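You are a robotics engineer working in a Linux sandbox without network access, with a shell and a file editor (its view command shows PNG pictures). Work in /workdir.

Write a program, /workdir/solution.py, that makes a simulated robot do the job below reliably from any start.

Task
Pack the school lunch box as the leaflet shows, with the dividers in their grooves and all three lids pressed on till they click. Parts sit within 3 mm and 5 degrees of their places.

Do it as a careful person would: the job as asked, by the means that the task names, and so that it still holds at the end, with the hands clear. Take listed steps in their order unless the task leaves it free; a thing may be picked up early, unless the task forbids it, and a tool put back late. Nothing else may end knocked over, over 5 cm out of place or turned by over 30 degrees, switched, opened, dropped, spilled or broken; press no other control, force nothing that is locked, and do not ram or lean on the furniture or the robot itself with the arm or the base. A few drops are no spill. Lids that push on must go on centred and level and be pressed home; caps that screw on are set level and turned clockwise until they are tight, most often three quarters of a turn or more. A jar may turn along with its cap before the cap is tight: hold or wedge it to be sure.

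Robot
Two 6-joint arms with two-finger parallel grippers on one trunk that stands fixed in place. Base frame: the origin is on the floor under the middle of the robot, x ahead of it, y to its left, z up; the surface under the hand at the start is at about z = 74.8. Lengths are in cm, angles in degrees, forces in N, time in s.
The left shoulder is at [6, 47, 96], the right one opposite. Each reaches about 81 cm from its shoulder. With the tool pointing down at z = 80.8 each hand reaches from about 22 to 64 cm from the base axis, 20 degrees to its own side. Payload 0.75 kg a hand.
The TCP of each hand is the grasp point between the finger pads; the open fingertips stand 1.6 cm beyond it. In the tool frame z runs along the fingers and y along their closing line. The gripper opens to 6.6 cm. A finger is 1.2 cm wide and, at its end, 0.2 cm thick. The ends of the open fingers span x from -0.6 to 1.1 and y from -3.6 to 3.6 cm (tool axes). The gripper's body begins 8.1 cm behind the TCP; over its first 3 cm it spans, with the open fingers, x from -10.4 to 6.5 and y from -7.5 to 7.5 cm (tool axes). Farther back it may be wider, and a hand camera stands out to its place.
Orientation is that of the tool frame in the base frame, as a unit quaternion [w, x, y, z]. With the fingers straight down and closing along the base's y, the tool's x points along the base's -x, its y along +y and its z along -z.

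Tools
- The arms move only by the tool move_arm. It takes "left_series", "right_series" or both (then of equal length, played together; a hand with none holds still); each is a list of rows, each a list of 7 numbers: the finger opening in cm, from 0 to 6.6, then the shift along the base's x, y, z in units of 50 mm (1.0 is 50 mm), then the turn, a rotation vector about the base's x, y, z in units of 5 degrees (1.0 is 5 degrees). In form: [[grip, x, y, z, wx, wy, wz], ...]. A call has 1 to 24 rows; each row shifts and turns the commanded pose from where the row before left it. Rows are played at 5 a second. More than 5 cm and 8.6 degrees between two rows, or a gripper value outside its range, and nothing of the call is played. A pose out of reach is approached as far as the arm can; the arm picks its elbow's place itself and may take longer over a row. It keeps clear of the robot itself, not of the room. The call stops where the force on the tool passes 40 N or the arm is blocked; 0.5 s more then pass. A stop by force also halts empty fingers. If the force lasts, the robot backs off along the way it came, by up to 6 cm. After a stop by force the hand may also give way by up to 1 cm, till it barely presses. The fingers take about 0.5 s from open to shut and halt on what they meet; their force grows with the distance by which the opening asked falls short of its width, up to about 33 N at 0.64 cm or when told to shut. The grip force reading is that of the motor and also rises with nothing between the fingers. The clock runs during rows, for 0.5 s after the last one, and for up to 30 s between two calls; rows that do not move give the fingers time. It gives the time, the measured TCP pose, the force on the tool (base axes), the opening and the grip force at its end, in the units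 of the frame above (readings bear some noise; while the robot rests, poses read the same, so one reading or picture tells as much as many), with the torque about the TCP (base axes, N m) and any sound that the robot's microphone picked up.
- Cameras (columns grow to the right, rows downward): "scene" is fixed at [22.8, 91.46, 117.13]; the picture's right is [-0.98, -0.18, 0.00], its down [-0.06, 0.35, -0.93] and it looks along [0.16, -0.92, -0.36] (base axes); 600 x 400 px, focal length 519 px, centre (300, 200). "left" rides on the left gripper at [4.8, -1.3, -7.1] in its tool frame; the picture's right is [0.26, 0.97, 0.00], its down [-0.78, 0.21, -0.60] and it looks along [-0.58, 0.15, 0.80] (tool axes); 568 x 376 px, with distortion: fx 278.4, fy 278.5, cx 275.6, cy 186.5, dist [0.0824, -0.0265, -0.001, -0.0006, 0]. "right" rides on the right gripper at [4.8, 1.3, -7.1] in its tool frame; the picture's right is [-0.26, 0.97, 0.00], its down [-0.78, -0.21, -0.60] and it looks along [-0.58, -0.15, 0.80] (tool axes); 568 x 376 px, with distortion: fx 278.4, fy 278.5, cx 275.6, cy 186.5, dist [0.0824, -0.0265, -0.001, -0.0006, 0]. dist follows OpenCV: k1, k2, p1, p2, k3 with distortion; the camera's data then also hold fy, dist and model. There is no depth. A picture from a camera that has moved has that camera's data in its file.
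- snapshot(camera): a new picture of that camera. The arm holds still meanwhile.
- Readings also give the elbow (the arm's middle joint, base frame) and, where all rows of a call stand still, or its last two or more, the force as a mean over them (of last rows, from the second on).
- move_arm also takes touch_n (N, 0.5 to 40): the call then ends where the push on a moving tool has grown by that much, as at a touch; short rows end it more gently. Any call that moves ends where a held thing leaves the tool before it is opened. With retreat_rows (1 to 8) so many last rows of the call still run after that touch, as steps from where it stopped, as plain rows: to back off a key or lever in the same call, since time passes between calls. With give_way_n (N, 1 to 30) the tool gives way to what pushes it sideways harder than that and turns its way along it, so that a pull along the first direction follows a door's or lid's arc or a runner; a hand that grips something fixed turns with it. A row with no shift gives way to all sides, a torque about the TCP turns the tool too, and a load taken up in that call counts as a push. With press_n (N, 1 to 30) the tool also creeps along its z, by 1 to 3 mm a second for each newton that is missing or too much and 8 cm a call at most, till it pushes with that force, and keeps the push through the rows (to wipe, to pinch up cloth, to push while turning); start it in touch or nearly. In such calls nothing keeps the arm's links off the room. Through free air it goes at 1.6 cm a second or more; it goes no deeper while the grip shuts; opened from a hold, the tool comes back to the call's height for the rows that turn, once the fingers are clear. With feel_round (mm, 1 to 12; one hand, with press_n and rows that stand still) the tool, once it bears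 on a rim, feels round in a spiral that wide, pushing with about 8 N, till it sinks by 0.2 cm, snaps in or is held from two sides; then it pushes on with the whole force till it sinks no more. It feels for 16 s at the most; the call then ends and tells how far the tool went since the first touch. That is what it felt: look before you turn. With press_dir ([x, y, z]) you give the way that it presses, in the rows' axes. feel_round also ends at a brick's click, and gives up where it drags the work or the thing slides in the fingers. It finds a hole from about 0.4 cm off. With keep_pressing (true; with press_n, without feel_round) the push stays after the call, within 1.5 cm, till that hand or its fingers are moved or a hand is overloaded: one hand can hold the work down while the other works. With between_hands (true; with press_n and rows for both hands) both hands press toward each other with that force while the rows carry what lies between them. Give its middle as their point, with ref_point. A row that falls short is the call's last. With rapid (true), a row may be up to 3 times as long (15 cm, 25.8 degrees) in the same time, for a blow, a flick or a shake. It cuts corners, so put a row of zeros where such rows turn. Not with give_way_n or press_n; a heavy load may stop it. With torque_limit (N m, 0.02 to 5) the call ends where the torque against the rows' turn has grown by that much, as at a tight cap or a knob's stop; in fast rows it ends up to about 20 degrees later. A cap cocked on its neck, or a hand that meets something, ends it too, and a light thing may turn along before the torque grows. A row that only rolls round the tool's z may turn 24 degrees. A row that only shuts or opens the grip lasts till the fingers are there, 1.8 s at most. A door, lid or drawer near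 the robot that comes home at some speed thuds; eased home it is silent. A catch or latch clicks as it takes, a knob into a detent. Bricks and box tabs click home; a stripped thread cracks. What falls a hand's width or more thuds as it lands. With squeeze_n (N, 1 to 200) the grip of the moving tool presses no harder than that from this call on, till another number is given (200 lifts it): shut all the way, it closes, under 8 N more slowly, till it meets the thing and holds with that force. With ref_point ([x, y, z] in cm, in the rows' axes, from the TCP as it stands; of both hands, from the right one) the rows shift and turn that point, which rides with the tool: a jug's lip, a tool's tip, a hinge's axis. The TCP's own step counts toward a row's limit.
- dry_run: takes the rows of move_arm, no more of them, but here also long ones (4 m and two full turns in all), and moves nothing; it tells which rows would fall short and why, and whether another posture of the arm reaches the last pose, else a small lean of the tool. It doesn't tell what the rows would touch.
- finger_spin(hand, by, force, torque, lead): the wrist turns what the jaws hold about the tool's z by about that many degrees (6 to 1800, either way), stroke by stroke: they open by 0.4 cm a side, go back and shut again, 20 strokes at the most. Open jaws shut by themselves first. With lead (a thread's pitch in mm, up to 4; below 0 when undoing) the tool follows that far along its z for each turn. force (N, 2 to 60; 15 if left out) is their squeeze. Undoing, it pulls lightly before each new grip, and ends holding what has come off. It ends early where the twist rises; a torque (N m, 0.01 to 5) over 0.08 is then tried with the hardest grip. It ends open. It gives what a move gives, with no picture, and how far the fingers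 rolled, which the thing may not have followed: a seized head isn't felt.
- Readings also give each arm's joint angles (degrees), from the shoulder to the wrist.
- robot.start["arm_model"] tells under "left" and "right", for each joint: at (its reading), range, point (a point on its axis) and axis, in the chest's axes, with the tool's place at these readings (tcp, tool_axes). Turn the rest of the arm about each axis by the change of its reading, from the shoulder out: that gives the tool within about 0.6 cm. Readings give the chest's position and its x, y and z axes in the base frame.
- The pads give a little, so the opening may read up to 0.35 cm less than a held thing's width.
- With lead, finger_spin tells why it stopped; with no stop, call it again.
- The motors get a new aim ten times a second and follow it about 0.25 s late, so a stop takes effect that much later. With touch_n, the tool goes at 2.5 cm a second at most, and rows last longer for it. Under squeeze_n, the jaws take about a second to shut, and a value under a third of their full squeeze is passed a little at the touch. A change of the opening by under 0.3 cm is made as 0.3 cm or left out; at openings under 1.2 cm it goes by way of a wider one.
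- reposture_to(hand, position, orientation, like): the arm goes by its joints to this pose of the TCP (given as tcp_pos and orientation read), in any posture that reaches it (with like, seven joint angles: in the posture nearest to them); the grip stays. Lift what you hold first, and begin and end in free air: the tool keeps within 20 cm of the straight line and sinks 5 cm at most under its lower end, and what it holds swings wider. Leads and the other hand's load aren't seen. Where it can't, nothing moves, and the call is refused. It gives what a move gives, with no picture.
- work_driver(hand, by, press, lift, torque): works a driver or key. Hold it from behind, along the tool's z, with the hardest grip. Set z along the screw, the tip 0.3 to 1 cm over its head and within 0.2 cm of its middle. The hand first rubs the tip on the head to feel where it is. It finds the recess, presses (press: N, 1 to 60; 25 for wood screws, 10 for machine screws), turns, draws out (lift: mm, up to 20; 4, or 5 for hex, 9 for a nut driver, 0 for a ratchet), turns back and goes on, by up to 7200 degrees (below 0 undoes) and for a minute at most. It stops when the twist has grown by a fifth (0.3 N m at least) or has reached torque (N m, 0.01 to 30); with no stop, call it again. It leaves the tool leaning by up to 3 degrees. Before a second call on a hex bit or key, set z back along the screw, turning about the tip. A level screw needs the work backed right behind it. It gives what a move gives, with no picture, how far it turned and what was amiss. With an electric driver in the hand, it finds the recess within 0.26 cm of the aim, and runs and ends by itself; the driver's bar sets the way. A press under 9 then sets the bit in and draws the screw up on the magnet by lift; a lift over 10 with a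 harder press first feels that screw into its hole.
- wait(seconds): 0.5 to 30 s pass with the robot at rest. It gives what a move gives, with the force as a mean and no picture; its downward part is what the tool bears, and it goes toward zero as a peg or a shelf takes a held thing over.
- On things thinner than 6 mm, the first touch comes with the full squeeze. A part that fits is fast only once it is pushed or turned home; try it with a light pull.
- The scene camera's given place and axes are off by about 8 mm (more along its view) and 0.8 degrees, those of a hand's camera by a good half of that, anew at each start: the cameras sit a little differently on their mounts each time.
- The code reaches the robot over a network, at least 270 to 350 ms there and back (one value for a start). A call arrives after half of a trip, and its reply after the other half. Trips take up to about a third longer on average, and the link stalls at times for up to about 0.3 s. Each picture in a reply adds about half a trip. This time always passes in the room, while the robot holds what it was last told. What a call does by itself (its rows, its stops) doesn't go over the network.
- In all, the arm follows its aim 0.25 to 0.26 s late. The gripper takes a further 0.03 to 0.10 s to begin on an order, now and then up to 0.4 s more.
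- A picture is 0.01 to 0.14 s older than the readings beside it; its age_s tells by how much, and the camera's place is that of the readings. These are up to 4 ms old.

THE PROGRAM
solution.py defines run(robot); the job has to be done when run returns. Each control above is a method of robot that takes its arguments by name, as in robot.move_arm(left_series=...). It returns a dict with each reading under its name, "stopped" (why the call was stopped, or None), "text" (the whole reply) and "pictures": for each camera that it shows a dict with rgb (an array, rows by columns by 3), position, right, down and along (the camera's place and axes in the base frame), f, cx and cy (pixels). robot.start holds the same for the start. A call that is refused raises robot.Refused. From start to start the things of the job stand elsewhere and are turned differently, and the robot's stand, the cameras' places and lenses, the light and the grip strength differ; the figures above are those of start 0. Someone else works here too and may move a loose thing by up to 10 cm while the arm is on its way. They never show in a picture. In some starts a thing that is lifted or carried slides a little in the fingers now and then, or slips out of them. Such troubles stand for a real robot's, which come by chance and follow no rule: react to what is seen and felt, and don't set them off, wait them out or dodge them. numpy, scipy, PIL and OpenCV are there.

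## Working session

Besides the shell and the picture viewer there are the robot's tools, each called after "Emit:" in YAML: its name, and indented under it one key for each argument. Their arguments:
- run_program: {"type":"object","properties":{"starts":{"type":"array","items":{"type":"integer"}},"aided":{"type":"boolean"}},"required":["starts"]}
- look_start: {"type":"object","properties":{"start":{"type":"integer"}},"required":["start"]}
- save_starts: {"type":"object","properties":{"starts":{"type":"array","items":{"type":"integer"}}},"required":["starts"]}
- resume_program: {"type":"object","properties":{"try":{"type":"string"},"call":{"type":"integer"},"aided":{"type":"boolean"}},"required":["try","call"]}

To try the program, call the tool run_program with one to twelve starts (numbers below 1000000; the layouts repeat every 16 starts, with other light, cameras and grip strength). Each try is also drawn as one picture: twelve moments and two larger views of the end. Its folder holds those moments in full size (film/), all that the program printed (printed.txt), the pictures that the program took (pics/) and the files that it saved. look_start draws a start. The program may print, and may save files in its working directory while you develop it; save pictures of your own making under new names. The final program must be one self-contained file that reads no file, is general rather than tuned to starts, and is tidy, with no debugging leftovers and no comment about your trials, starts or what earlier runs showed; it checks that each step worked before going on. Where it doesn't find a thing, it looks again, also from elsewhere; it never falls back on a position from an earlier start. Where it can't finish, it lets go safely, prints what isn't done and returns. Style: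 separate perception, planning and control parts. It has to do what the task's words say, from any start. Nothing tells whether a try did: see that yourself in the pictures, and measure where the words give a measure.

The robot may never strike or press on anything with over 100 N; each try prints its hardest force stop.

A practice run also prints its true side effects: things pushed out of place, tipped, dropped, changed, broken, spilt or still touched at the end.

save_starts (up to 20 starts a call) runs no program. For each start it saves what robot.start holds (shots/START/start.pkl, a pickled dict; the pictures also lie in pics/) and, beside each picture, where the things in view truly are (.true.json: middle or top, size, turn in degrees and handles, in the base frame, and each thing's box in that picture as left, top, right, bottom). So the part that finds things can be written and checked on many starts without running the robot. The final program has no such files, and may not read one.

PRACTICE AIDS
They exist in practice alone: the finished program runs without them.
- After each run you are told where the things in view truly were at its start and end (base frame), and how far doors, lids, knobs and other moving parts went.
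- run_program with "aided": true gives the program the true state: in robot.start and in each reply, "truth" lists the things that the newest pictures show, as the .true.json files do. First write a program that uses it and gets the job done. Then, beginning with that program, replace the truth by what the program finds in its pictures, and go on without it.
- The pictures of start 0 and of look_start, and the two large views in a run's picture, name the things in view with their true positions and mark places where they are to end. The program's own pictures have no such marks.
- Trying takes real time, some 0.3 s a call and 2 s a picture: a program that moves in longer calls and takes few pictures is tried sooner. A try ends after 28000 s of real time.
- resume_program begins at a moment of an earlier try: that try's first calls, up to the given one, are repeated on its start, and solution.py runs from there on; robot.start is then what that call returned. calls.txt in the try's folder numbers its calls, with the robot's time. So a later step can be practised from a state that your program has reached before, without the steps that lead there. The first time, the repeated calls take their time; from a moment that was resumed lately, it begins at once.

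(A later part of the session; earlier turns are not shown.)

```bash
cd /workdir; sed -n 1,538p src/f_scene.py
```

```text
# =============================================================================
# Perception: finding things and keeping track of them
# =============================================================================
class Thing(Frame):
    """One of the things; sightings counts the pictures that showed it where it is believed to be.

    It is doubtful if it has gone from its place, until several pictures have been searched for it.
    From then on it may have toppled, and its former pose is kept."""

    def __init__(self, belief, kind):
        super().__init__(belief, None, np.eye(4), np.zeros(6))
        self.kind, self.sightings, self.doubtful = kind, 0, False
        self.former, self.groove_seen = None, []
        self.grips_tried, self.spots_tried = [], []

    def lose(self):
        self.sightings, self.doubtful, self.groove_seen = 0, True, []
        if self.kind is self.kind.upright:
            self.former = self.pose

    def kinds(self):
        """The ways in which it may turn up."""
        return [self.kind.upright] + self.kind.upright.toppled * (self.former is not None)

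    def way_up(self):
        """Where a lying divider's upright frame lies in its own, if it tipped over sideways.

        Its groove tells to which side; else it is taken to have tipped away from where it was."""
        along = X * np.sign(self.pose[:3, 0] @ self.former[:3, 0])
        up = Y * np.sign(self.pose[:3, 1] @ ((self.place - self.former[:3, 3]) * [1, 1, 0]))
        if self.groove_seen:
            up = np.cross(along, Z if np.mean(self.groove_seen) > 0.4 else -Z)
        return pose((Z * self.kind.height - up * self.kind.upright.height) / 2, np.c_[along, np.cross(up, along), up])

    @property
    def place(self):
        return self.pose[:3, 3]

    @property
    def middle(self):
        return apply(self.pose, Z * self.kind.height / 2)


class View:
    """A picture, and the frame of the camera that took it."""

    def __init__(self, scene, picture, camera):
        self.scene, self.picture, self.camera = scene, picture, camera
        self.grippers = [(inverse(hand.tool.pose) @ camera.pose,
                          fingers(hand.opening) + PALM * (hand.camera is not camera)) for hand in scene.hands.values()]

    def frozen(self):
        """The same view, to be kept while the camera moves on."""
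        view = copy.copy(self)
        view.camera = Frame(Belief(), None, self.camera.pose, np.zeros(6))
        view.camera.belief.covariance = self.scene.belief.spread(self.camera, self.scene.box)
        return view

    def blur(self, at):
        """How unsure the camera's own pose makes a pose in the room."""
        rows = self.camera.sensitivity(at)
        return rows @ self.camera.belief.covariance @ rows.T + np.diag([0.1, 0.1, 0.1, 0.3, 0.3, 0.3]) ** 2

    def warmth(self):
        """By what factor the picture has too little blue, judged by the box."""
        pixels = self.picture.pixels(apply(inverse(self.camera.pose) @ self.scene.box.pose, 0.8 * BOX.wire))
        teal = sample(self.picture.mask(TEAL), pixels) * self.picture.inside(pixels)
        _, green, blue = teal @ sample(self.picture.rgb, pixels) + 1
        return np.clip(BLUE_TO_GREEN * green / blue, 0.85, 1.25)

    def groove_on(self, divider):
        """For each of some lines along a lying divider's face that nothing hides, whether a dark groove crosses it."""
        lines = np.array([np.linspace((-2, y, 0.5), (2, y, 0.5), 41) for y in (-1.2, 0, 1.2)])
        ahead = apply(inverse(self.camera.pose) @ divider.pose, lines)
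        pixels = self.picture.pixels(ahead)
        clear = self.picture.inside(pixels)
        clear &= ~hidden(ahead / ahead[..., 2:], ahead[..., 2] - 0.3, self.screens(divider))
        green = sample(self.picture.rgb, pixels)[..., 1]
        dips = (green < 0.8 * cv2.morphologyEx(green, cv2.MORPH_CLOSE, np.ones((1, 13)))).any(1)
        return dips[clear.all(1)].tolist()

    def screens(self, without=None):
        """The grippers and things that may hide something."""
        skipped = [without, *self.scene.fittings] if without is self.scene.box else [without]
        return self.grippers + [(inverse(thing.pose) @ self.camera.pose, thing.kind.body)
                                for thing in self.scene.known() if thing not in skipped]

    def outlines(self, kind, screens):
        """The function that gives a kind's visible outlines for a pose in the camera's frame."""
        looks = [(*look, kind.lowest) for look in kind.looks]
        if kind is BOX:
            looks += [(*look, BOX.height - 0.3) for look in self.scene.fittings.values()]

        def parts(seen):
            found = []
            for colour, solids, lowest in looks:
                points, tangents = silhouette(self.picture, solids, seen)
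                high = points[:, 2] > lowest
                found.append((colour, *in_view(self.picture, points[high], tangents[high], solids, seen, screens)))
            return [part for part in found if len(part[1])]
        return parts

    def fit(self, kind, guess, spread, screens):
        """Fit a kind near a pose in the room, and note how much of its outline was in view."""
        fit = Fit(self.picture, self.outlines(kind, screens), inverse(self.camera.pose) @ guess, spread)
        whole = sum(len(silhouette(self.picture, solids, fit.pose)[0]) for _, solids in kind.looks[-1:])
        fit.visible = fit.expected / max(whole / len(kind.looks[-1][1]) ** 0.8, 1)
        return fit

    def support(self, kind, yaw, places, bare):
        """How well the picture bears out a kind's outline, at each of some places close together."""
        picture, to_camera = self.picture, inverse(self.camera.pose)
        seen = to_camera @ flat_pose(*places.mean(0), yaw)
        shifts = (places - places.mean(0)) @ to_camera[:3, :3].T
        score = np.zeros(len(places))
        for colour, solids in kind.looks:
            spacing = solids[0].radius * picture.focal[0] / max(seen[2, 3], 5) / 8
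            points, tangents = silhouette(picture, solids, seen, spacing)
            points, _, normals = in_view(picture, points, tangents, solids, seen, [], margin=-150)
            if len(points) < 8:
                continue
            pixels = picture.pixels(apply(seen, points) + shifts[:, None])
            clear = picture.inside(pixels) * sample(bare, pixels)
            for reach in (2.5, max(grid_step(kind) * picture.focal[0] / seen[2, 3], 4)):
                inner, outer = pixels - reach * normals, pixels + reach * normals
                step = np.linalg.norm(sample(picture.tones, inner) - sample(picture.tones, outer), axis=-1)
                like = sample(picture.mask(colour), inner) * (1 - 0.65 * sample(picture.mask(colour), outer))
                score += (clear * like * step / (step + 0.094)).mean(1) / 2 / len(kind.looks)
        return score

    def guesses(self, kind, around, radius, yaws):
        """The few flat poses within a radius at which a kind most likely stands."""
        picture, scene, step = self.picture, self.scene, grid_step(kind)
        offsets = np.array(list(itertools.product(np.arange(-radius, radius, step), repeat=2)))
        spots = around[:2] + offsets[np.linalg.norm(offsets, axis=1) < radius]
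        places = np.c_[spots, scene.ground(kind, spots)]
        colour, solids = kind.looks[0]
        ahead = apply(inverse(self.camera.pose), places + Z * solids[0].middle[2])
        pixels = picture.pixels(ahead)
        likely = picture.inside(pixels) & (ahead[:, 2] > 3) & scene.on_table(places)
        likely &= sample(cv2.blur(picture.mask(colour), (15, 15)), pixels[None])[0] > 0.1
        places = places[likely]
        grid = np.stack(np.meshgrid(*[np.arange(0, size, 4) for size in picture.size]), -1)
        bare = ~hidden(picture.rays(grid), np.inf, self.grippers)
        bare = cv2.resize(as_bytes(bare), tuple(picture.size.tolist()))
        cells = np.unique(places[:, :2] // (10 * step), axis=0, return_inverse=True)[1].ravel()
        scored = [np.zeros((0, 5))]
        for cell, yaw in itertools.product(np.unique(cells), yaws):
            group = places[cells == cell]
            scored.append(np.c_[group, np.full(len(group), yaw), self.support(kind, yaw, group, bare)])
        scored, best = np.vstack(scored), []
        while len(scored) and len(best) < 5 and scored[:, 4].max() > 0.12:
            best.append(scored[np.argmax(scored[:, 4])])
            apart = np.linalg.norm(scored[:, :2] - best[-1][:2], axis=1) > 3.5 * step
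            scored = scored[apart | (np.abs(wrap(scored[:, 3] - best[-1][3], 180)) > 50)]
        return [flat_pose(*row[:4]) for row in best]


def grid_step(kind):
    return max(0.6, kind.radius / 12)


class TableMap:
    """The table from above as the pictures show it: wood counts for one, grey for minus one."""
    CELL = 0.5

    def __init__(self):
        self.xs, self.ys = np.arange(10, 85, self.CELL), np.arange(-70, 80, self.CELL)
        self.points = np.stack(np.meshgrid(self.xs, self.ys, [TABLE + 0.8], indexing="ij"), -1)[:, :, 0]
        self.votes, self.weights = np.zeros((2, len(self.xs), len(self.ys)))

    def add(self, view):
        picture, ahead = view.picture, apply(inverse(view.camera.pose), self.points)
        pixels = picture.pixels(ahead)
        clear = picture.inside(pixels) & (ahead[..., 2] > 5)
        clear &= ~hidden(ahead / np.maximum(ahead[..., 2:], 1), ahead[..., 2], view.screens())
        weights = clear * ((view.camera.pose[2, 3] - TABLE) / np.linalg.norm(ahead, axis=-1)) ** 6
        self.votes += weights * (sample(picture.mask(WOOD), pixels) - sample(picture.mask(GREY), pixels))
        self.weights += weights

    @property
    def wood(self):
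        return (self.votes / (self.weights + 0.02)).astype(np.float32)

    def mat(self, side_of, sign):
        """The pose of the grey oblong on one side of a place, and how well wood surrounds it, up to 2."""
        offsets = np.arange(-40, 41) * self.CELL
        grid = np.stack(np.meshgrid(offsets, offsets, indexing="ij"), -1)
        allowed = (np.abs(self.xs - side_of[0])[:, None] < 20) & (np.abs(sign * (self.ys - side_of[1]) - 35) < 15)
        found = []
        for yaw in np.arange(-8, 8.1, 1.0):
            beyond = (np.abs(grid @ about_z(yaw)[:2, :2]) - MAT_HALF).max(-1)
            outer, inner = np.interp(beyond, [0, 0.4, 3], [0, 1, 0]), np.interp(beyond, [-3, -0.4, 0], [0.05, 1, 0])
            pattern = (outer / outer.sum() - inner / inner.sum()).astype(np.float32)
            scores = cv2.filter2D(self.wood, -1, pattern, borderType=cv2.BORDER_CONSTANT) * allowed
            row, column = np.unravel_index(np.argmax(scores), scores.shape)
            found.append((flat_pose(self.xs[row], self.ys[column], TABLE, yaw), scores[row, column]))
        return max(found, key=lambda entry: entry[1])

    def near_edge(self, mats):
        """The x at which the wood begins in front of the mats."""
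        corners = np.vstack([apply(mat.pose, MAT.foot) for mat in mats])
        span = (self.ys > corners[:, 1].min()) & (self.ys < corners[:, 1].max())
        profile = self.votes[:, span].sum(1) / (self.weights[:, span].sum(1) + 1e-3)
        rises = np.correlate(profile, np.repeat([-1, 1], 5), "same") * (self.xs < corners[:, 0].min())
        return self.xs[np.argmax(rises)] if rises.max() > 2.5 else corners[:, 0].min()


class Scene:
    """Everything that is known about the hands and the things."""
    FLAT = np.array([0.6, 0.6, 0.04, 0.2, 0.2, 5.0])
    LEANING = np.array([0.6, 0.6, 0.3, 4.0, 4.0, 6.0])
    PROPPED = np.array([0.7, 0.7, 1.0, 16.0, 5.0, 6.0])
    PERCHED = np.array([1.0, 1.0, 1.5, 12.0, 12.0, 8.0])
    IN_GRIP = np.array([0.3, 0.08, 0.3, 1.0, 5.0, 1.0])

    def __init__(self, kinds):
        self.belief = Belief()
        self.hands = {side: Hand(self.belief, side) for side in SIDES}
        self.box = Thing(self.belief, BOX)
        self.mats = [Thing(self.belief, MAT) for _ in range(2)]
        self.parts = [Thing(self.belief, kind) for kind in kinds]
        self.things = [self.box] + self.parts
        self.fittings, self.pegs = {}, []
        self.near_edge, self.far_edge = 0.0, 85.0

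    def known(self):
        """The loose things whose places are known."""
        return [thing for thing in self.things if thing.sightings]

    def tracked(self):
        return [thing for thing in self.known() if thing not in self.fittings]

    def packed(self):
        return [thing for thing in self.known() if thing.parent and not self.holder(thing)]

    def holder(self, thing):
        return next((hand for hand in self.hands.values() if hand.held is thing), None)

    def free_sides(self):
        return [side for side, hand in self.hands.items() if not hand.held]

    def fix(self, divider, local):
        """A divider sits in its grooves: from now on its top edge counts as a part of the box."""
        self.belief.reset(divider, self.box, local, np.zeros(6))
        colour, solids = divider.kind.looks[0]
        self.fittings[divider] = (colour, [Solid(apply(local, solids[0].corners))])

    def recast(self, thing, kind):
        """Describe a thing by another kind with the same upright one."""
        self.belief.displace(thing, thing.kind.frame @ inverse(kind.frame))
        thing.kind = kind

    def on_table(self, places):
        return (places[..., 0] > self.near_edge - 1.5) & (places[..., 0] < self.far_edge)

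    def settle_mats(self, table_map):
        """Take the two mats and the room to work in from a map; False if it doesn't show them well."""
        found = [table_map.mat(self.box.place, sign) for sign in (1, -1)]
        if min(score for _, score in found) < 0.8:
            return False
        for mat, (at, _) in zip(self.mats, found):
            mat.local, mat.sightings = at, 1
        self.near_edge = table_map.near_edge(self.mats)
        self.far_edge = max(apply(mat.pose, MAT.foot)[:, 0].max() for mat in self.mats) + 3
        return True

    def settle_pegs(self):
        """The dividers stand in the tray between pegs, which stay when they are gone."""
        for divider in [thing for thing in self.known() if thing.kind in DIVIDERS]:
            for x in (4.6, -4.6) if divider.kind is LONG_DIVIDER else (0,):
                self.pegs.append(Thing(Belief(), PEGS))
                self.pegs[-1].local, self.pegs[-1].sightings = divider.pose @ pose(X * x), 1

    def ground(self, kind, spots):
        """The height at which a thing would stand at each spot."""
        heights = np.full(len(spots), TABLE)
        bases = [(mat, MAT_HALF, MAT_HEIGHT) for mat in self.mats]
        bases += [(self.box, (7.5, 10.5), BOX_LID_SEAT + 0.2 if kind is BOX_LID else BOX_FLOOR)]
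        bases += [(part, (7.5, 3.0), BOX_FLOOR + part.kind.height) for part in self.packed()
                  if part.kind is FREEZER_BLOCK and kind is not BOX_LID]
        for base, half, height in bases:
            if base.sightings and base.kind is not kind:
                inside = np.abs(apply(inverse(base.pose), np.c_[spots, heights])[:, :2]) < half
                heights[inside.all(1)] = TABLE + height
        return heights

    def rests(self, kind, near):
        """The ways a thing may rest near a pose, flat, propped up or leaning on a mat's edge: (pose, sigmas)."""
        spot, yaw = near[:2, 3], yaw_of(near)
        heights = set(self.ground(kind, spot + 0.7 * np.array([[0, 0], [1, 0], [-1, 0], [0, 1], [0, -1]])))
        if kind in DIVIDERS and any(np.linalg.norm(pegs.place[:2] - spot) < 6 for pegs in self.pegs):
            heights.add(max(heights) + PEGS.height)
        ways = [(flat_pose(*spot, height, yaw), self.FLAT) for height in heights]
        if kind is not BOX and np.linalg.norm(spot - self.box.place[:2]) < 11:
            ways += [(flat_pose(*spot, max(heights), yaw), self.LEANING)]
        if kind in LYING_DIVIDERS:
            return ways + [(flat_pose(*spot, max(heights) + 1.2, yaw), self.PROPPED)]
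        for mat in [mat for mat in self.mats if mat.sightings]:
            local = apply(inverse(mat.pose), near[:3, 3])[:2]
            beyond = np.abs(local) - MAT_HALF
            outward = mat.pose[:3, np.argmax(beyond)] * np.sign(local[np.argmax(beyond)])
            extent = (kind.foot @ about_z(yaw).T @ outward).max()
            if -0.8 < beyond.max() < extent + 0.8:
                angle = np.arctan2(MAT_HEIGHT, max(beyond.max(), 0.3) + extent)
                rotation = turn(np.cross(Z, outward) * angle / DEG) @ about_z(yaw)
                ways.append((pose((*spot, TABLE + extent * np.sin(angle)), rotation), self.LEANING))
        return ways

    def absorb(self, view, frame, fit, floor, slack=None):
        """Take in a fit. Where it is too surprising, the frame has moved within its slack."""
        rows, values = fit.measurement(inverse(view.camera.pose) @ frame.pose)
        noise = np.eye(len(values)) + rows @ np.diag(np.square(floor)) @ rows.T
        rows = rows @ self.belief.relative(frame, view.camera)
        if slack is not None and self.belief.surprise(rows, values, noise) > 20:
            self.belief.doubt(frame, slack)
        self.belief.update(rows, values, noise)

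    @staticmethod
    def floor(kind):
        """How far a fit may be off, whatever the number of its points."""
        return [0.03, 0.03, 0.05] + [1.2 / kind.radius] * 3 if kind.period else [0.04, 0.04, 0.08, 1.0, 1.0, 1.0]

    def appearance(self, thing):
        holder = self.holder(thing)
        if holder and thing.kind.soft:
            return squashed(thing.kind, int(holder.opening * 10 + 1))
        return thing.kind.packed if thing.parent and not holder else thing.kind

    def chances(self, thing):
        """Where else a thing may be and within what slack, to be tried if less than some share of its outline fits."""
        holder = self.holder(thing)
        if not holder:
            slack = self.PROPPED if thing.kind in LYING_DIVIDERS else self.FLAT
            return [(thing.pose, slack, 0.8)] + [(thing.pose, self.LEANING, 0.6)] * bool(thing.parent)
        swings = [pose(FINGERTIP, about_y(angle)) @ pose(-FINGERTIP) for angle in (12, -12, 24, -24, 36, -36)]
        return [(thing.pose, self.IN_GRIP, 0.8)] + [(holder.tool.pose @ swing @ thing.local, self.IN_GRIP, 0.6)
                                                    for swing in swings]

    def track(self, view, thing):
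        """Whether the picture shows a thing about where it is believed to be; None if it can't tell.

        That the box has moved, or a held thing has swung round, is only believed if it fits far better."""
        screens, kind, chances = view.screens(thing), self.appearance(thing), self.chances(thing)
        spread = self.belief.spread(thing, view.camera) + np.diag([0.06, 0.06, 0.06, 0.3, 0.3, 0.3]) ** 2
        fit, needed = view.fit(kind, thing.pose, spread, screens), chances[0][1]
        if fit.expected < (20 if fit.visible > 0.2 else 55):
            return None
        for guess, slack, enough in chances:
            if fit.share < enough:
                wider = view.fit(kind, guess, spread + np.diag(slack) ** 2, screens)
                leap = np.abs(step_of(inverse(thing.pose) @ guess))
                least = 0.7 + 0.3 * fit.share if thing is self.box or leap.max() > 1 else 0
                if wider.matched > fit.matched / enough + 4 and wider.share > least:
                    fit, needed = wider, slack + leap
        if fit.share < 0.55:
            return False if fit.visible > 0.45 and fit.share < 0.45 else None
        self.absorb(view, thing, fit, self.floor(kind), needed)
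        thing.sightings += 1
        if thing.kind is LYING_LONG_DIVIDER and not self.holder(thing):
            thing.groove_seen += view.groove_on(thing)
        return True

    def weigh(self, view, kind, rests, screens, visible):
        """Convincing fits of some ways to rest: (merit, kind, fit, resting pose, its sigmas)."""
        found = []
        for rest, sigmas in rests:
            for turned in [rest] + [rest @ flat_pose(0, 0, 0, 180)] * (kind.period == 360):
                blur = view.blur(turned)
                fit = view.fit(kind, turned, blur + np.diag(sigmas) ** 2, screens)
                step = step_of(inverse(turned) @ view.camera.pose @ fit.pose)
                strain = step @ np.linalg.solve(blur + np.diag(sigmas * [3, 3, 1, 1, 1, 3]) ** 2, step)
                merit = fit.share - 0.01 * strain - 0.02 * (sigmas is not self.FLAT)
                if fit.visible > visible and fit.expected > 20 and merit > 0.68:
                    found.append((merit + 0.1 * min(fit.visible, 1), kind, fit, turned, sigmas))
        return found

    def candidates(self, view, kind, around, radius, perched=False):
        """Convincing fits of a kind within a radius. If it is perched on other things, it may lie at any slant."""
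        yaws = np.arange(0, 180, 60 / kind.radius) if kind.period else [0]
        if kind is BOX:
            yaws = np.arange(-40, 41, 8)
        screens, found = view.screens(), []
        wide = self.PERCHED if perched else self.FLAT * [1, 1, 4, 10, 10, 1] * grid_step(kind) / 0.6
        for guess in view.guesses(kind, around, radius, yaws):
            rough = view.fit(kind, guess, view.blur(guess) + np.diag(wide) ** 2, screens)
            near = view.camera.pose @ rough.pose
            if rough.share > 0.35:
                found += self.weigh(view, kind, [(near, wide)] if perched else self.rests(kind, near), screens, 0.5)
        return found

    def adopt(self, view, thing, candidates):
        _, kind, fit, rest, sigmas = max(candidates, key=lambda entry: entry[0])
        self.belief.reset(thing, None, rest, sigmas * [3, 3, 1, 1, 1, 3 * bool(kind.period)])
        self.absorb(view, thing, fit, self.floor(kind))

    def search(self, view, thing, around, radius):
        """Look for a thing in one picture; True if it is found."""
        sightings, thing.sightings = thing.sightings, 0
        found = [entry for entry in self.candidates(view, thing.kind, around, radius)
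                 if not self.taken(thing.kind, entry[3])]
        if found:
            self.adopt(view, thing, found)
        thing.sightings, thing.doubtful = sightings + bool(found), thing is not self.box
        return bool(found)

    def reconsider(self, view, thing):
        """From close by, decide anew which way round a thing is; True if it was seen."""
        rests = [way for way in self.rests(thing.kind, thing.pose)
                 if abs(way[0][2, 3] - thing.place[2]) < PEGS.height / 2]
        found = self.weigh(view, thing.kind, rests, view.screens(thing), 0.3)
        if found:
            self.adopt(view, thing, found)
        return bool(found)

    def follow(self, view, thing):
        """Track a thing, and look round it if it has been moved; None if the picture can't tell."""
        seen = self.track(view, thing)
        if seen is False and not thing.parent:
            return self.search(view, thing, thing.place, 13)
        return seen

    def taken(self, kind, at):
        """Whether a known thing already fills the room that a thing at this pose would need."""
        for other in self.known():
            if kind is BOX and other.parent or kind is BOX_LID and (other.parent or other is self.box):
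                continue
            points = apply(inverse(other.pose) @ at, kind.wire * 0.8 + Z * 0.1 * kind.height)
            middles = np.linalg.norm(apply(at, Z * kind.height / 2) - other.middle)
            if middles < 1.5 or any((solid.distance(points) < 0).any() for solid in other.kind.body):
                return True
        return False

    def agreement(self, hand, shots):
        """What share of the box's outline is where it is believed to be in a hand's shots: (joint readings, view)."""
        shares, spread = [], np.diag([0.1, 0.1, 0.1, 0.3, 0.3, 0.3]) ** 2
        for readings, view in shots:
            hand.read(readings)
            hand.flex.local = np.eye(4)
            shares.append(view.fit(BOX, self.box.pose, spread, view.screens(self.box)).share)
        return np.mean(shares)

    def take_in(self, hand, shots, before):
        """Add a hand's shots of the box to a saved belief; gives their agreement.

        One that is misread while little is known misleads the later ones, so the best of several orders counts."""
        outcomes = []
        for first in range(len(shots)):
            self.belief.restore(before)
            for readings, view in shots[first:] + shots[:first]:
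                hand.read(readings)
                self.follow(view, self.box)
            outcomes.append((self.agreement(hand, shots), self.belief.save()))
        agreement, best = max(outcomes, key=lambda outcome: outcome[0])
        self.belief.restore(best)
        return agreement

    def locate_fingers(self, hand, pictures):
        """Fit the open fingers: they alone stay dark in pictures from different places."""
        picture = Picture({**pictures[0].data, "rgb": np.sort([picture.rgb for picture in pictures], 0)[-2]})
        points, tangents = finger_edges(hand.opening)
        spread = self.belief.spread(hand.tool, hand.camera) + np.diag([0.15, 0.15, 0.15, 0.1, 0.1, 0.1]) ** 2
        fit = Fit(picture, lambda seen: [(BLACK, *in_view(picture, points, tangents, [], seen, []))],
                  inverse(hand.camera.local), spread)
        if fit.share > 0.6:
            self.absorb(View(self, picture, hand.camera), hand.tool, fit, [0.01, 0.01, 0.02, 0.03, 0.03, 0.03])
        return fit.share > 0.6


class Claim(Thing):
    """A thing as one picture seems to show it, to be borne out by other pictures."""

    def __init__(self, kind, rest, sigmas):
        super().__init__(Belief(), kind)
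        self.belief.reset(self, None, rest, sigmas)
        self.rest, self.sigmas, self.marks = rest, sigmas, []

    @property
    def merit(self):
        """The mean mark without the worst fifth; few marks count for less, and so does having toppled."""
        marks = sorted(self.marks)[(len(self.marks) + 1) // 5:]
        return sum(marks) / (len(marks) + 0.3) - 0.03 * (self.kind is not self.kind.upright)

    def covers(self, kind, rest, sigmas):
        """Whether that would be the same claim again."""
        shift, turned = np.abs(rest - self.rest)[:3, 3], wrap(yaw_of(rest) - yaw_of(self.rest), kind.period or 1)
        return kind is self.kind and sigmas is self.sigmas and (shift < (0.5, 0.5, 0.3)).all() and abs(turned) < 8

    def hear(self, view):
        """Mark how well a view agrees, if it shows the place."""
        blur = view.blur(self.pose)
        fit = view.fit(self.kind, self.pose, self.belief.covariance + blur, view.screens())
        if fit.visible > 0.4 and fit.expected > 20:
            rows, values = fit.measurement(inverse(view.camera.pose) @ self.pose)
            noise = np.eye(len(values)) + rows @ (blur + np.diag(np.square(Scene.floor(self.kind)))) @ rows.T
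            self.marks.append(fit.share - 0.015 * min(self.belief.surprise(rows, values, noise), 20))
            if self.marks[-1] > 0.6:
                self.belief.update(rows, values, noise)
                self.sightings += 1


class Census:
    """Finds some things in several pictures together. The claims that they bear out best win."""

    def __init__(self, scene, things, perched=False):
        self.scene, self.things, self.perched = scene, things, perched
        self.views, self.claims = [], []
        for thing in things:
            thing.sightings, thing.doubtful = 0, False

    def add(self, view, around):
        """Take in a frozen view, and place the things anew; True once all of them are certain."""
        for thing in self.things:
            thing.sightings = 0
        for claim in self.claims:
            claim.hear(view)
        self.views.insert(0, view)
        for kind in dict.fromkeys(kind for thing in self.things for kind in thing.kinds()):
            for _, _, _, rest, sigmas in self.scene.candidates(view, kind, around, 35, self.perched):
                if not any(claim.covers(kind, rest, sigmas) for claim in self.claims):
                    self.claims.append(Claim(kind, rest, sigmas))
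                    for witness in self.views:
                        self.claims[-1].hear(witness)
        return self.settle() == len(self.things)

    def settle(self):
        """Give each thing the best claim that leaves room for the others; how many are certain."""
        certain = 0
        for claim in sorted(self.claims, key=lambda claim: -claim.merit):
            thing = next((thing for thing in self.things if claim.kind in thing.kinds() and not thing.sightings), None)
            if thing and claim.merit > 0.58 and not self.scene.taken(claim.kind, claim.pose):
                sigmas = claim.sigmas * [0.6, 0.6, 1, 1, 1, 0.5 * bool(claim.kind.period)]
                self.scene.belief.reset(thing, None, claim.pose, sigmas)
                thing.kind, thing.sightings = claim.kind, claim.sightings
                certain += claim.sightings > 2 and claim.merit > 0.7
        return certain
```

```bash
cd /workdir; cat src/c_belief.py src/h_control.py; cat dev/trace.py; cat dev/build.sh dev/sum.sh
```

```text
# =============================================================================
# Perception: what is believed about the arms and the things
# =============================================================================
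def carry_step(source, target):
    """The matrix that restates a small step of one pose as a step of another."""
    relative = inverse(target) @ source
    rotation = relative[:3, :3]
    result = np.zeros((6, 6))
    result[:3, :3] = result[3:, 3:] = rotation
    result[:3, 3:] = np.cross(relative[:3, 3], rotation.T).T * DEG
    return result


class Belief:
    """An extended Kalman filter over a tree of frames, six numbers to each."""

    def __init__(self):
        self.frames = []
        self.covariance = np.zeros((0, 0))

    def add(self, frame, sigmas):
        size = len(self.covariance)
        self.frames.append(frame)
        self.covariance = np.pad(self.covariance, (0, 6))
        self.covariance[size:, size:] = np.diag(np.square(sigmas))
        return slice(size, size + 6)

    def doubt(self, frame, sigmas):
        """The frame may have moved by about that much along and about its own axes."""
        self.covariance[frame.slot, frame.slot] += np.diag(np.square(sigmas))

    def reset(self, frame, parent, local, sigmas):
        """Forget all about a frame and begin anew."""
        self.covariance[frame.slot] = self.covariance[:, frame.slot] = 0
        frame.parent, frame.local = parent, local
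        self.doubt(frame, sigmas)

    def save(self):
        return self.covariance.copy(), [dict(vars(frame)) for frame in self.frames]

    def restore(self, saved):
        self.covariance = saved[0].copy()
        for frame, state in zip(self.frames, saved[1]):
            vars(frame).update(state)

    def fade(self, frame, keep, sigmas):
        """Let a frame's local pose decay toward none at all."""
        frame.local = nudge(keep * step_of(frame.local))
        self.covariance[frame.slot] *= keep
        self.covariance[:, frame.slot] *= keep
        self.doubt(frame, np.sqrt(1 - keep ** 2) * np.asarray(sigmas))

    def attach(self, frame, parent):
        """From now on the frame rides with that parent; None is the room."""
        at = frame.pose
        rows = frame.sensitivity(at) - (parent.sensitivity(at) if parent else 0)
        self.covariance[frame.slot] = rows @ self.covariance
        self.covariance[:, frame.slot] = self.covariance @ rows.T
        frame.parent, frame.local = parent, inverse(parent.pose) @ at if parent else at

    def displace(self, frame, offset):
        """Put a frame elsewhere on the same body."""
        rows = carry_step(np.eye(4), offset)
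        self.covariance[frame.slot] = rows @ self.covariance[frame.slot]
        self.covariance[:, frame.slot] = self.covariance[:, frame.slot] @ rows.T
        frame.local = frame.local @ offset

    def relative(self, frame, viewer):
        """How the state's errors move a frame as seen from another, or in the room."""
        at = frame.pose
        return frame.sensitivity(at) - (viewer.sensitivity(at) if viewer else 0)

    def spread(self, frame, viewer=None):
        rows = self.relative(frame, viewer)
        return rows @ self.covariance @ rows.T

    def surprise(self, rows, misfit, noise):
        return misfit @ np.linalg.solve(rows @ self.covariance @ rows.T + noise, misfit)

    def update(self, rows, misfit, noise):
        shared = self.covariance @ rows.T
        gain = np.linalg.solve(rows @ shared + noise, shared.T).T
        step = gain @ misfit
        covariance = self.covariance - gain @ shared.T
        self.covariance = (covariance + covariance.T) / 2 + np.diag((0.03 * step) ** 2)
        for frame in self.frames:
            frame.correct(step[frame.slot])


class Frame:
    """An uncertain pose, relative to a parent frame or to the room."""

    def __init__(self, belief, parent, local, sigmas):
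        self.belief, self.parent, self.local = belief, parent, local
        self.slot = belief.add(self, sigmas)

    @property
    def pose(self):
        return self.parent.pose @ self.local if self.parent else self.local

    def sensitivity(self, at):
        """How the state's errors move a pose that rides with this frame."""
        rows = self.parent.sensitivity(at) if self.parent else np.zeros((6, len(self.belief.covariance)))
        rows[:, self.slot] += carry_step(self.pose, at)
        return rows

    def correct(self, step):
        self.local = self.local @ nudge(step)


class Flange:
    """The frame at an arm's end: its joints' readings are off by unknown angles."""

    def __init__(self, belief, side):
        self.belief, self.side = belief, side
        self.readings, self.offsets = np.zeros(6), np.zeros(6)
        self.slot = belief.add(self, [0.9, 0.7, 0.7, 2.5, 2.0, 4.0])

    @property
    def pose(self):
        return tool_at(self.side, self.readings + self.offsets)

    def sensitivity(self, at):
        _, points, axes = chain(self.side, self.readings + self.offsets)
        rows = np.zeros((6, len(self.belief.covariance)))
        rows[:3, self.slot] = at[:3, :3].T @ np.cross(axes, at[:3, 3] - points).T * DEG
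        rows[3:, self.slot] = at[:3, :3].T @ axes.T
        return rows

    def correct(self, step):
        self.offsets = self.offsets + step


def camera_mount(side):
    """The hand camera's nominal pose in the tool frame."""
    sign = 1 if side == "left" else -1
    right, along = np.array([0.2565 * sign, 0.9665, 0.0]), np.array([-0.5762, 0.153 * sign, 0.8028])
    along /= np.linalg.norm(along)
    right = (right - along * (right @ along)) / np.linalg.norm(right)
    return pose([4.8, -1.3 * sign, -7.05], np.stack([right, np.cross(along, right), along], 1))


class Hand:
    """Where a hand's fingers and camera truly are, given its arm's readings."""
    FLEX = [0.07, 0.07, 0.07, 0.12, 0.12, 0.12]

    def __init__(self, belief, side):
        self.belief, self.side = belief, side
        self.flange = Flange(belief, side)
        self.flex = Frame(belief, self.flange, np.eye(4), self.FLEX)
        self.tool = Frame(belief, self.flex, np.eye(4), [0.1, 0.1, 0.15, 0.2, 0.2, 0.2])
        self.camera = Frame(belief, self.tool, camera_mount(side), [0.35, 0.35, 0.5, 0.4, 0.4, 0.4])
        self.opening, self.held, self.warmth = OPEN, None, 1.0

    def read(self, readings):
        """Take in the joint angles as the motors report them."""
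        travel = np.linalg.norm(readings - self.flange.readings)
        self.belief.fade(self.flex, np.exp(-travel / 60), self.FLEX)
        self.flange.readings = readings

    def readings_for(self, tool):
        """What the joints will read when the tool truly is at a pose."""
        flange = tool @ inverse(self.flex.local @ self.tool.local)
        return joints_for(self.side, flange) - self.flange.offsets


# =============================================================================
# Control: moving the arms
# =============================================================================
class Joints:
    """Sag and friction of an arm's soft joints, learnt from where the arm comes to rest."""
    STIFFNESS = np.array([2.0, 4.4, 3.9, 0.6, 1.2, 0.25])  # N m a degree
    FRICTION = np.array([0.19, 1.0, 0.38, 0.25, 0.35, 0.33])  # degrees by which a joint trails
    STILL = np.array([0.05, 0.08, 0.12, 0.12, 0.12, 0.2])  # a smaller turn isn't asked for

    def __init__(self):
        self.terms = np.c_[[0, -0.1, 0.25, 0, 0, 0], self.FRICTION]
        self.spread = np.array([np.diag([0.5 * f, 0.15 * f]) ** 2 for f in self.FRICTION])

    @staticmethod
    def loading(angles):
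        """How the arm's weight adds to each joint's sag, and by what factor it changes its friction."""
        _, points, axes = chain("left", angles)
        load = np.linalg.norm((points[3] + 8 * axes[5] - points[0])[:2]) / 50
        return np.array([0, 1.7 * load, 0, 0, 0, 0]), np.array([1, 0.28 + 0.9 * load, 1, 1, 1, 1])

    def aim(self, angles, senses):
        """The command under which joints that turn in those senses arrive at those angles."""
        sag, factors = self.loading(angles)
        return angles - sag - self.terms[:, 0] + self.terms[:, 1] * factors * senses

    def learn(self, angles, misses, senses, travel):
        factors = self.loading(angles)[1]
        for j, friction in enumerate(self.FRICTION):
            self.spread[j] += np.diag([0.03 + 0.15 * friction * min(travel / 40, 1), 0.01 * friction]) ** 2
            if senses[j]:
                row = np.array([1, -senses[j] * factors[j]])
                gain = self.spread[j] @ row / (row @ self.spread[j] @ row + 0.13 ** 2)
                self.terms[j] += gain * np.clip(misses[j], -0.5, 0.5)
                self.spread[j] -= np.outer(gain, row @ self.spread[j])


def paced(costs):
    """Where along a path each row ends, if a row may cost one: gentle at both ends."""
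    total = max(costs.sum(), 1e-6)
    count = int(total) + 3
    rows = np.arange(count)
    speeds = np.minimum(np.minimum((rows + 1) / 2, 0.15 * 2.0 ** (count - 1 - rows)), 1)
    while speeds.sum() < total:
        speeds = np.insert(speeds, len(speeds) // 2, 1)
    marks = np.cumsum(speeds) / speeds.sum() * total
    return np.interp(marks, np.r_[0, np.cumsum(costs)], np.arange(len(costs) + 1))


class Arm:
    """Moves one hand along true poses."""

    def __init__(self, robot, hand):
        self.robot, self.hand, self.side = robot, hand, hand.side
        self.joints = Joints()
        self.grip = self.release = OPEN
        self.adrift, self.clicks, self.mounts = False, 0, []
        self.read(robot.start)
        self.command = tool_at(self.side, self.joints.aim(hand.flange.readings, 0))

    @property
    def pose(self):
        return self.hand.tool.pose

    def read(self, reply):
        """The joint angles come rounded; the tool's place refines them."""
        self.reply = reply
        self.clicks += bool(re.search(r"heard:.*(snap|click)", reply["text"]))
        mirror = -1 if self.side == "left" else 1
        angles = np.array(reply[self.side + "_joint angles"])[[0, 1, 3, 4, 5, 6]] * [mirror, 1, 1, mirror, 1, mirror]
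        place = tool_at(self.side, angles)[:3, 3]
        self.hand.read(angles + np.linalg.pinv(lever_arms(self.side, angles, place), 0.1)
                       @ (reply[self.side + "_tcp_pos"] - place))
        self.hand.opening = reply[self.side + "_gripper_width"]

    def read_camera(self, picture):
        """A picture's place tells the joint angles finely, once the first few have shown how it rides on the tool."""
        nominal = camera_mount(self.side)
        if len(self.mounts) < 10:
            expected = tool_at(self.side, self.hand.flange.readings) @ nominal
            self.mounts.append(step_of(inverse(expected) @ picture.given))
        self.hand.read(joints_for(self.side, picture.given @ inverse(nominal @ nudge(np.mean(self.mounts, 0)))))

    def play(self, commands, **options):
        """Send commanded poses as rows; tells why they were stopped, if so."""
        rows = []
        for command in commands:
            shift = command[:3, 3] - self.command[:3, 3]
            rotation = turn_vector(command[:3, :3] @ self.command[:3, :3].T)
            count = int(max(np.linalg.norm(shift) / 4.8, np.linalg.norm(rotation) / 8.4)) + 1
            rows += [[float(self.grip), *map(float, np.r_[shift, rotation] / 5 / count)]] * count
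            self.command = command
        for part in np.array_split(np.array(rows), (len(rows) + 23) // 24):
            self.read(self.robot.move_arm(**{self.side + "_series": part.tolist()}, **options))
            stopped = self.reply["stopped"] or ("out of reach" if "hand out of reach" in self.reply["text"] else None)
            if stopped:
                return self.lose_command(stopped)
        return None

    def lose_command(self, reason):
        """The arm isn't where it was sent, so its commanded pose is only roughly known."""
        self.command, self.adrift = tool_at(self.side, self.hand.flange.readings), True
        return reason

    def follow(self, path, pace=3.5, free=True, **options):
        """Go along close true poses by so many cm a row, making up for sag and friction."""
        start = self.hand.flange.readings
        joints = np.array([self.hand.readings_for(tool) for tool in path])
        steps = np.array([gap(a, b) for a, b in zip(path, path[1:])])
        costs = np.max([steps[:, 0] / pace, steps[:, 1] / (2.2 * pace),
                        np.abs(np.diff(joints, axis=0)).max(1) / (3 * pace)], axis=0)
        anchor, senses, commands = start.copy(), np.zeros(6), []
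        for at in paced(costs):
            angles = np.array([np.interp(at, np.arange(len(path)), joint) for joint in joints.T])
            moving = np.abs(angles - anchor) > Joints.STILL
            senses[moving], anchor[moving] = np.sign(angles - anchor)[moving], angles[moving]
            commands.append(tool_at(self.side, self.joints.aim(angles, senses)))
        commands += [commands[-1]] * 2 + [tool_at(self.side, self.joints.aim(angles, 0))]
        stopped = self.play(commands, **options)
        if free and not stopped:
            if not self.adrift and gap(self.pose, path[-1])[0] > 1.7:
                self.adrift = True
                return "it fell short"
            misses = self.hand.flange.readings - angles
            self.joints.learn(angles, misses, senses * (not self.adrift), np.linalg.norm(angles - start))
        return stopped

    def go(self, target, pace=1.0, **options):
        return self.follow(line(self.pose, target), pace, **options)

    def push(self, force):
        """Press straight down with about that force, and let up again."""
        angles = self.hand.flange.readings
        torques = -lever_arms(self.side, angles, tool_at(self.side, angles)[:3, 3])[2] / DEG / 100
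        resting = self.joints.aim(angles, 0)
        loaded = self.joints.aim(angles, np.clip(torques * 20, -1, 1)) + force * torques / Joints.STIFFNESS
        shares = [0.25, 0.5, 0.7, 0.85, 1, 1, 1, 1]
        stopped = self.play([tool_at(self.side, resting + share * (loaded - resting)) for share in shares])
        self.play([tool_at(self.side, self.joints.aim(self.hand.flange.readings, 0))] * 2)
        return stopped

    def anchor(self):
        """Put the commanded pose at a known place again, as is needed after a stop."""
        command = tool_at(self.side, self.joints.aim(self.hand.flange.readings, 0))
        vector = turn_vector(command[:3, :3]) * DEG
        angle = np.linalg.norm(vector)
        try:
            self.read(self.robot.reposture_to(
                hand=self.side, position=command[:3, 3].tolist(), like=self.reply[self.side + "_joint angles"],
                orientation=np.r_[np.cos(angle / 2), np.sin(angle / 2) * vector / angle].tolist()))
        except self.robot.Refused:
            return
        self.command, self.adrift = command, bool(self.reply["stopped"])

    def set_grip(self, opening, rows=3, **options):
        self.grip = opening
        return self.play([self.command] * rows, **options)


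# ---------------------------------------------------------------- development tracing
import pickle, time, traceback, resource
np.set_printoptions(precision=2, suppress=True, linewidth=200)
class Trace:
    NAMES={'lunch box':'teal lunch box','sandwich':'sandwich quarter','purple pot':'purple snack pot','yellow pot':'yellow snack pot','muffin':'chocolate muffin','box lid':'lunch box lid','closed purple pot':'purple snack pot','closed yellow pot':'yellow snack pot'}
    def __init__(s): s.f=open('notes.txt','w'); s.truth={}; s.log=[]; s.t=0; s.calls=0; s.depth=0; s.t0=time.time(); s.npic=0; s.scene=None
    def note(s,*a): print(f'{s.calls:4d} {s.t:5.0f}'+' '*s.depth,*a,file=s.f); s.f.flush()
    def take(s,r):
        names={t['name'] for t in r.get('truth',[])}
        for n in names: s.truth[n]=[t for t in r['truth'] if t['name']==n]
    def true(s,thing):
        ts=s.truth.get(s.NAMES.get(thing.kind.name,thing.kind.name))
        return min(ts,key=lambda t:np.linalg.norm(np.array(t['centre'])-thing.middle)) if ts else None
    def rel(s,thing):
        t=s.true(thing); b=s.true(s.scene.box)
        if not t or not b: return ''
        B=flat_pose(*b['centre'][:2],74.8,b['yaw']+90)
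        if thing is s.scene.box: return f"true {t['centre'][:2]} {t['yaw']+90:.0f} est {thing.place[:2]} {yaw_of(thing.pose):.1f}"
        L=inverse(s.scene.box.pose)@thing.pose
        return f"true {apply(inverse(B),t['centre'])} foot {t['foot_top_z'][0]-74.8:.1f} y{t['yaw']:.0f} t{t['tilt']} est {apply(inverse(s.scene.box.pose),thing.middle)} y{yaw_of(L):.1f} t{tilt_of(L):.1f}"
TR=Trace(); note=TR.note
class Spy:
    def __init__(s,robot): s.r=robot; s.start=robot.start; s.Refused=robot.Refused; TR.take(robot.start)
    def __getattr__(s,name):
        def call(**kw):
            r=getattr(s.r,name)(**kw); TR.calls+=name!='snapshot'; TR.t=r.get('t',TR.t); TR.take(r)
            if name=='snapshot': TR.npic+=1
            else:
                x=[l for l in r['text'].split('\n') if not l.startswith(('t:','left_','right_','chest','stops so','left joints allow','right joints allow')) and l.strip()]
                if x: note('REPLY',' | '.join(x)[:330])
            return r
        return call
def short(v):
    if isinstance(v,Thing): return v.kind.name
    if isinstance(v,(Arm,Hand)): return v.side
    if isinstance(v,Grasp): y,l=yaw_and_lean(v.hold); return f'<{v.side} c{v.cost:.1f} at{v.hold[:2,3]} y{y:.0f} l{-l[1]:.0f} t{yaw_of(v.first_turn):.0f},{yaw_of(v.last_turn):.0f}>'
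    if isinstance(v,Goal): return f'goal{v.local[:3,3]}'
    if isinstance(v,np.ndarray) and v.shape==(4,4): return f'P{v[:3,3]}'
    if isinstance(v,(list,tuple)): return '['+','.join(short(x) for x in v[:6])+']'
    if isinstance(v,(Scene,View)): return ''
    return str(v)[:60]
def traced(owner,name,after=None,head=True):
    f=owner[name] if isinstance(owner,dict) else getattr(owner,name); skip=0 if isinstance(owner,dict) else 1
    def g(*a,**k):
        if head: note(name,*[short(x) for x in a[skip:]]); TR.depth+=1
        try: r=f(*a,**k)
        except Exception as e:
            if head: TR.depth-=1; note('!!',name,repr(e)[:200])
            raise
        if head: TR.depth-=1
        if after: after(r,*a,**k)
        return r
    if isinstance(owner,dict): owner[name]=g
    else: setattr(owner,name,g)
def _view(r,s,arm):
    _fits.clear()
    sc=s.scene; TR.scene=sc; d=r.picture.data
    TR.log.append(dict(side=arm.side,call=TR.calls,c={**d,'rgb':None},warmth=arm.hand.warmth,cam=arm.hand.camera.pose,
        tools={k:(h.tool.pose,h.opening) for k,h in sc.hands.items()},things=[(t.kind.name,t.pose,t.sightings) for t in sc.things],truth=dict(TR.truth),mats=[m.pose for m in sc.mats]))
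    with open('log.pkls','ab') as f: pickle.dump(TR.log[-1],f)
    TR.log[-1]=dict(side=arm.side)
traced(Mover,'view',_view,False)
_fits=[]
def _fit(r,*a,**k): _fits.append(r)
traced(View,'fit',_fit,False)
def _track(r,s,view,thing):
    f=_fits[-1] if len(_fits)==1 else max(_fits[-3:],key=lambda f:f.matched); n=len(_fits); _fits.clear()
    if r is False or (r is None and f.expected>=(20 if f.visible>.2 else 55)) or (r and s.holder(thing)):
        note(f'  #{len(TR.log)-1}',TR.log[-1]['side'][0],thing.kind.name,r,f'{f.matched}/{f.expected} v{f.visible:.2f}',TR.rel(thing) if r else '')
traced(Scene,'track',_track,False)
def _adopt(r,s,view,thing,c): _fits.clear(); note(f'  #{len(TR.log)-1} adopt',thing.kind.name,f'm{max(x[0] for x in c):.2f}',thing.place,f'y{yaw_of(thing.pose):.0f} t{tilt_of(thing.pose):.0f}',(TR.true(thing) or {}).get('centre',''))
traced(Scene,'adopt',_adopt,False)
traced(Scene,'locate_fingers',lambda r,s,h,p:note('fingers',r,step_of(inverse(camera_mount(h.side))@h.camera.local)),False)
traced(TableMap,'mat',lambda r,*a:note('mat',r[0][:2,3],'%.0f %.2f'%(yaw_of(r[0]),r[1])),False)
traced(Scene,'settle_mats',lambda r,s,m:note('mats',r,'edges %.1f %.1f'%(s.near_edge,s.far_edge),[t['centre'] for n in ('white draining board','grey snack board') for t in TR.truth.get(n,[])]),False)
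def _go(r,s,target,*a,**k):
    e=(s.pose-target)[:3,3]
    if np.abs(e).max()>.3: note('  go',s.side,'err',e,s.reply[s.side+'_ft_force'])
traced(Arm,'go',_go,False)
traced(Arm,'set_grip',lambda r,s,w,*a,**k:note('  grip',s.side,w,'->',s.hand.opening,s.reply[s.side+'_finger_force']) if w==0 else None,False)
traced(Arm,'push',lambda r,s,f:note('  push',f,s.pose[:3,3]),False)
traced(Arm,'anchor')
for n in ('take','set_down','slot_in','drag','shift','slide','press'): traced(Handler,n)
traced(Handler,'servo',lambda r,s,arm,goal,off,*a:note('  servo',step_of(inverse(goal.pose@off)@arm.hand.held.pose)),False)
traced(Handler,'cover'); traced(Job,'uncover'); traced(Job,'review')
_ends=Goal.ends
def ends(s,d):
    r=_ends(s,d)
    if TR.scene.holder(d): note('  ends',r.ravel(),TR.rel(d))
    return r
Goal.ends=ends
_let_go=Handler.let_go
def let_go(s,arm,goal,fall):
    t=arm.hand.held
    if goal.base: s.mover.view(arm) if DEVLOOK else 0; note('LETGO',t.kind.name,'fall %.2f'%fall,TR.rel(t))
    _let_go(s,arm,goal,fall)
Handler.let_go=let_go; DEVLOOK=True
traced(Handler,'inspect',lambda r,s,t:note('INSPECT',t.kind.name,TR.rel(t)),False)
traced(Surveyor,'calibrate',lambda r,s,arm:note('offsets',arm.hand.flange.offsets,'w%.2f'%arm.hand.warmth,TR.rel(s.scene.box)))
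def _census(ts):
    out=[]; b=TR.true(TR.scene.box)
    for t in ts:
        x=TR.true(t) if t.sightings else None
        if not x or not b: out.append((t.kind.name,t.sightings)); continue
        e=t.middle-x['centre']-np.r_[TR.scene.box.place[:2]-b['centre'][:2],0]
        if t.sightings<3 or np.linalg.norm(e[:2])>1.1 or abs(e[2])>.4 or abs(tilt_of(t.pose)-x['tilt'])>5: out.append((t.kind.name,t.sightings,str(e),round(tilt_of(t.pose)),x['tilt']))
    note('found',len(TR.log),out)
traced(Surveyor,'look_for',lambda r,s,ts,*a,**k:_census(ts))
traced(Surveyor,'begin',lambda r,s:_census(s.scene.parts),False)
traced(Job,'pack',lambda r,s,st:note('DONE',st.thing.kind.name,TR.rel(st.thing)),False)
for n in ('move_to','put_back'): traced(Job,n)
_print=print
def print(*a,**k):
    if 'file' not in k: note('PRINT',*a)
    if 'file' in k or not str(a[0]).startswith('Going on'): _print(*a,**k)
_run=run
def run(robot):
    try: _run(Spy(robot))
    except Exception: note(traceback.format_exc()); _print('CRASH',traceback.format_exc()[-600:])
    finally:
        note('END real',round(time.time()-TR.t0),'cpu',round(time.process_time()),'pictures',TR.npic,'MB',resource.getrusage(resource.RUSAGE_SELF).ru_maxrss//1024); pickle.dump(TR.moves,open('moves.pkl','wb'))
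TR.moves=[]
_follow=Arm.follow
def follow(s,path,pace=3.5,free=True,**k):
    rec=dict(side=s.side,call=TR.calls,start=s.hand.flange.readings.copy(),target=s.hand.readings_for(path[-1]),terms=s.joints.terms.copy(),free=free,pace=pace,held=s.hand.held and s.hand.held.kind.name)
    play=s.play
    def p(commands,**o): rec['commands']=np.array([joints_for(s.side,c) for c in commands]); return play(commands,**o)
    s.play=p
    try: r=_follow(s,path,pace,free,**k)
    finally: del s.play
    rec.update(end=s.hand.flange.readings.copy(),stopped=r,force=s.reply[s.side+'_ft_force']); TR.moves.append(rec); return r
Arm.follow=follow
#!/bin/bash
cd /workdir
cat src/*.py dev/trace.py "$@" > solution.py && python3 -m py_compile solution.py && rm -rf __pycache__
#!/bin/bash
# summary of a batch
for d in /workdir/runs/$1_*; do echo "== ${d##*/} $(grep END $d/notes.txt | cut -c1-60)"; grep -E "PRINT|found|REPLY|Traceback|Error|anchor" $d/notes.txt | grep -v "heard: snap" | cut -c1-${2:-170} | awk '{k=$0; $1="";$2=""; if(c[$0]++<2) print k}' | head -${3:-14}; done
```

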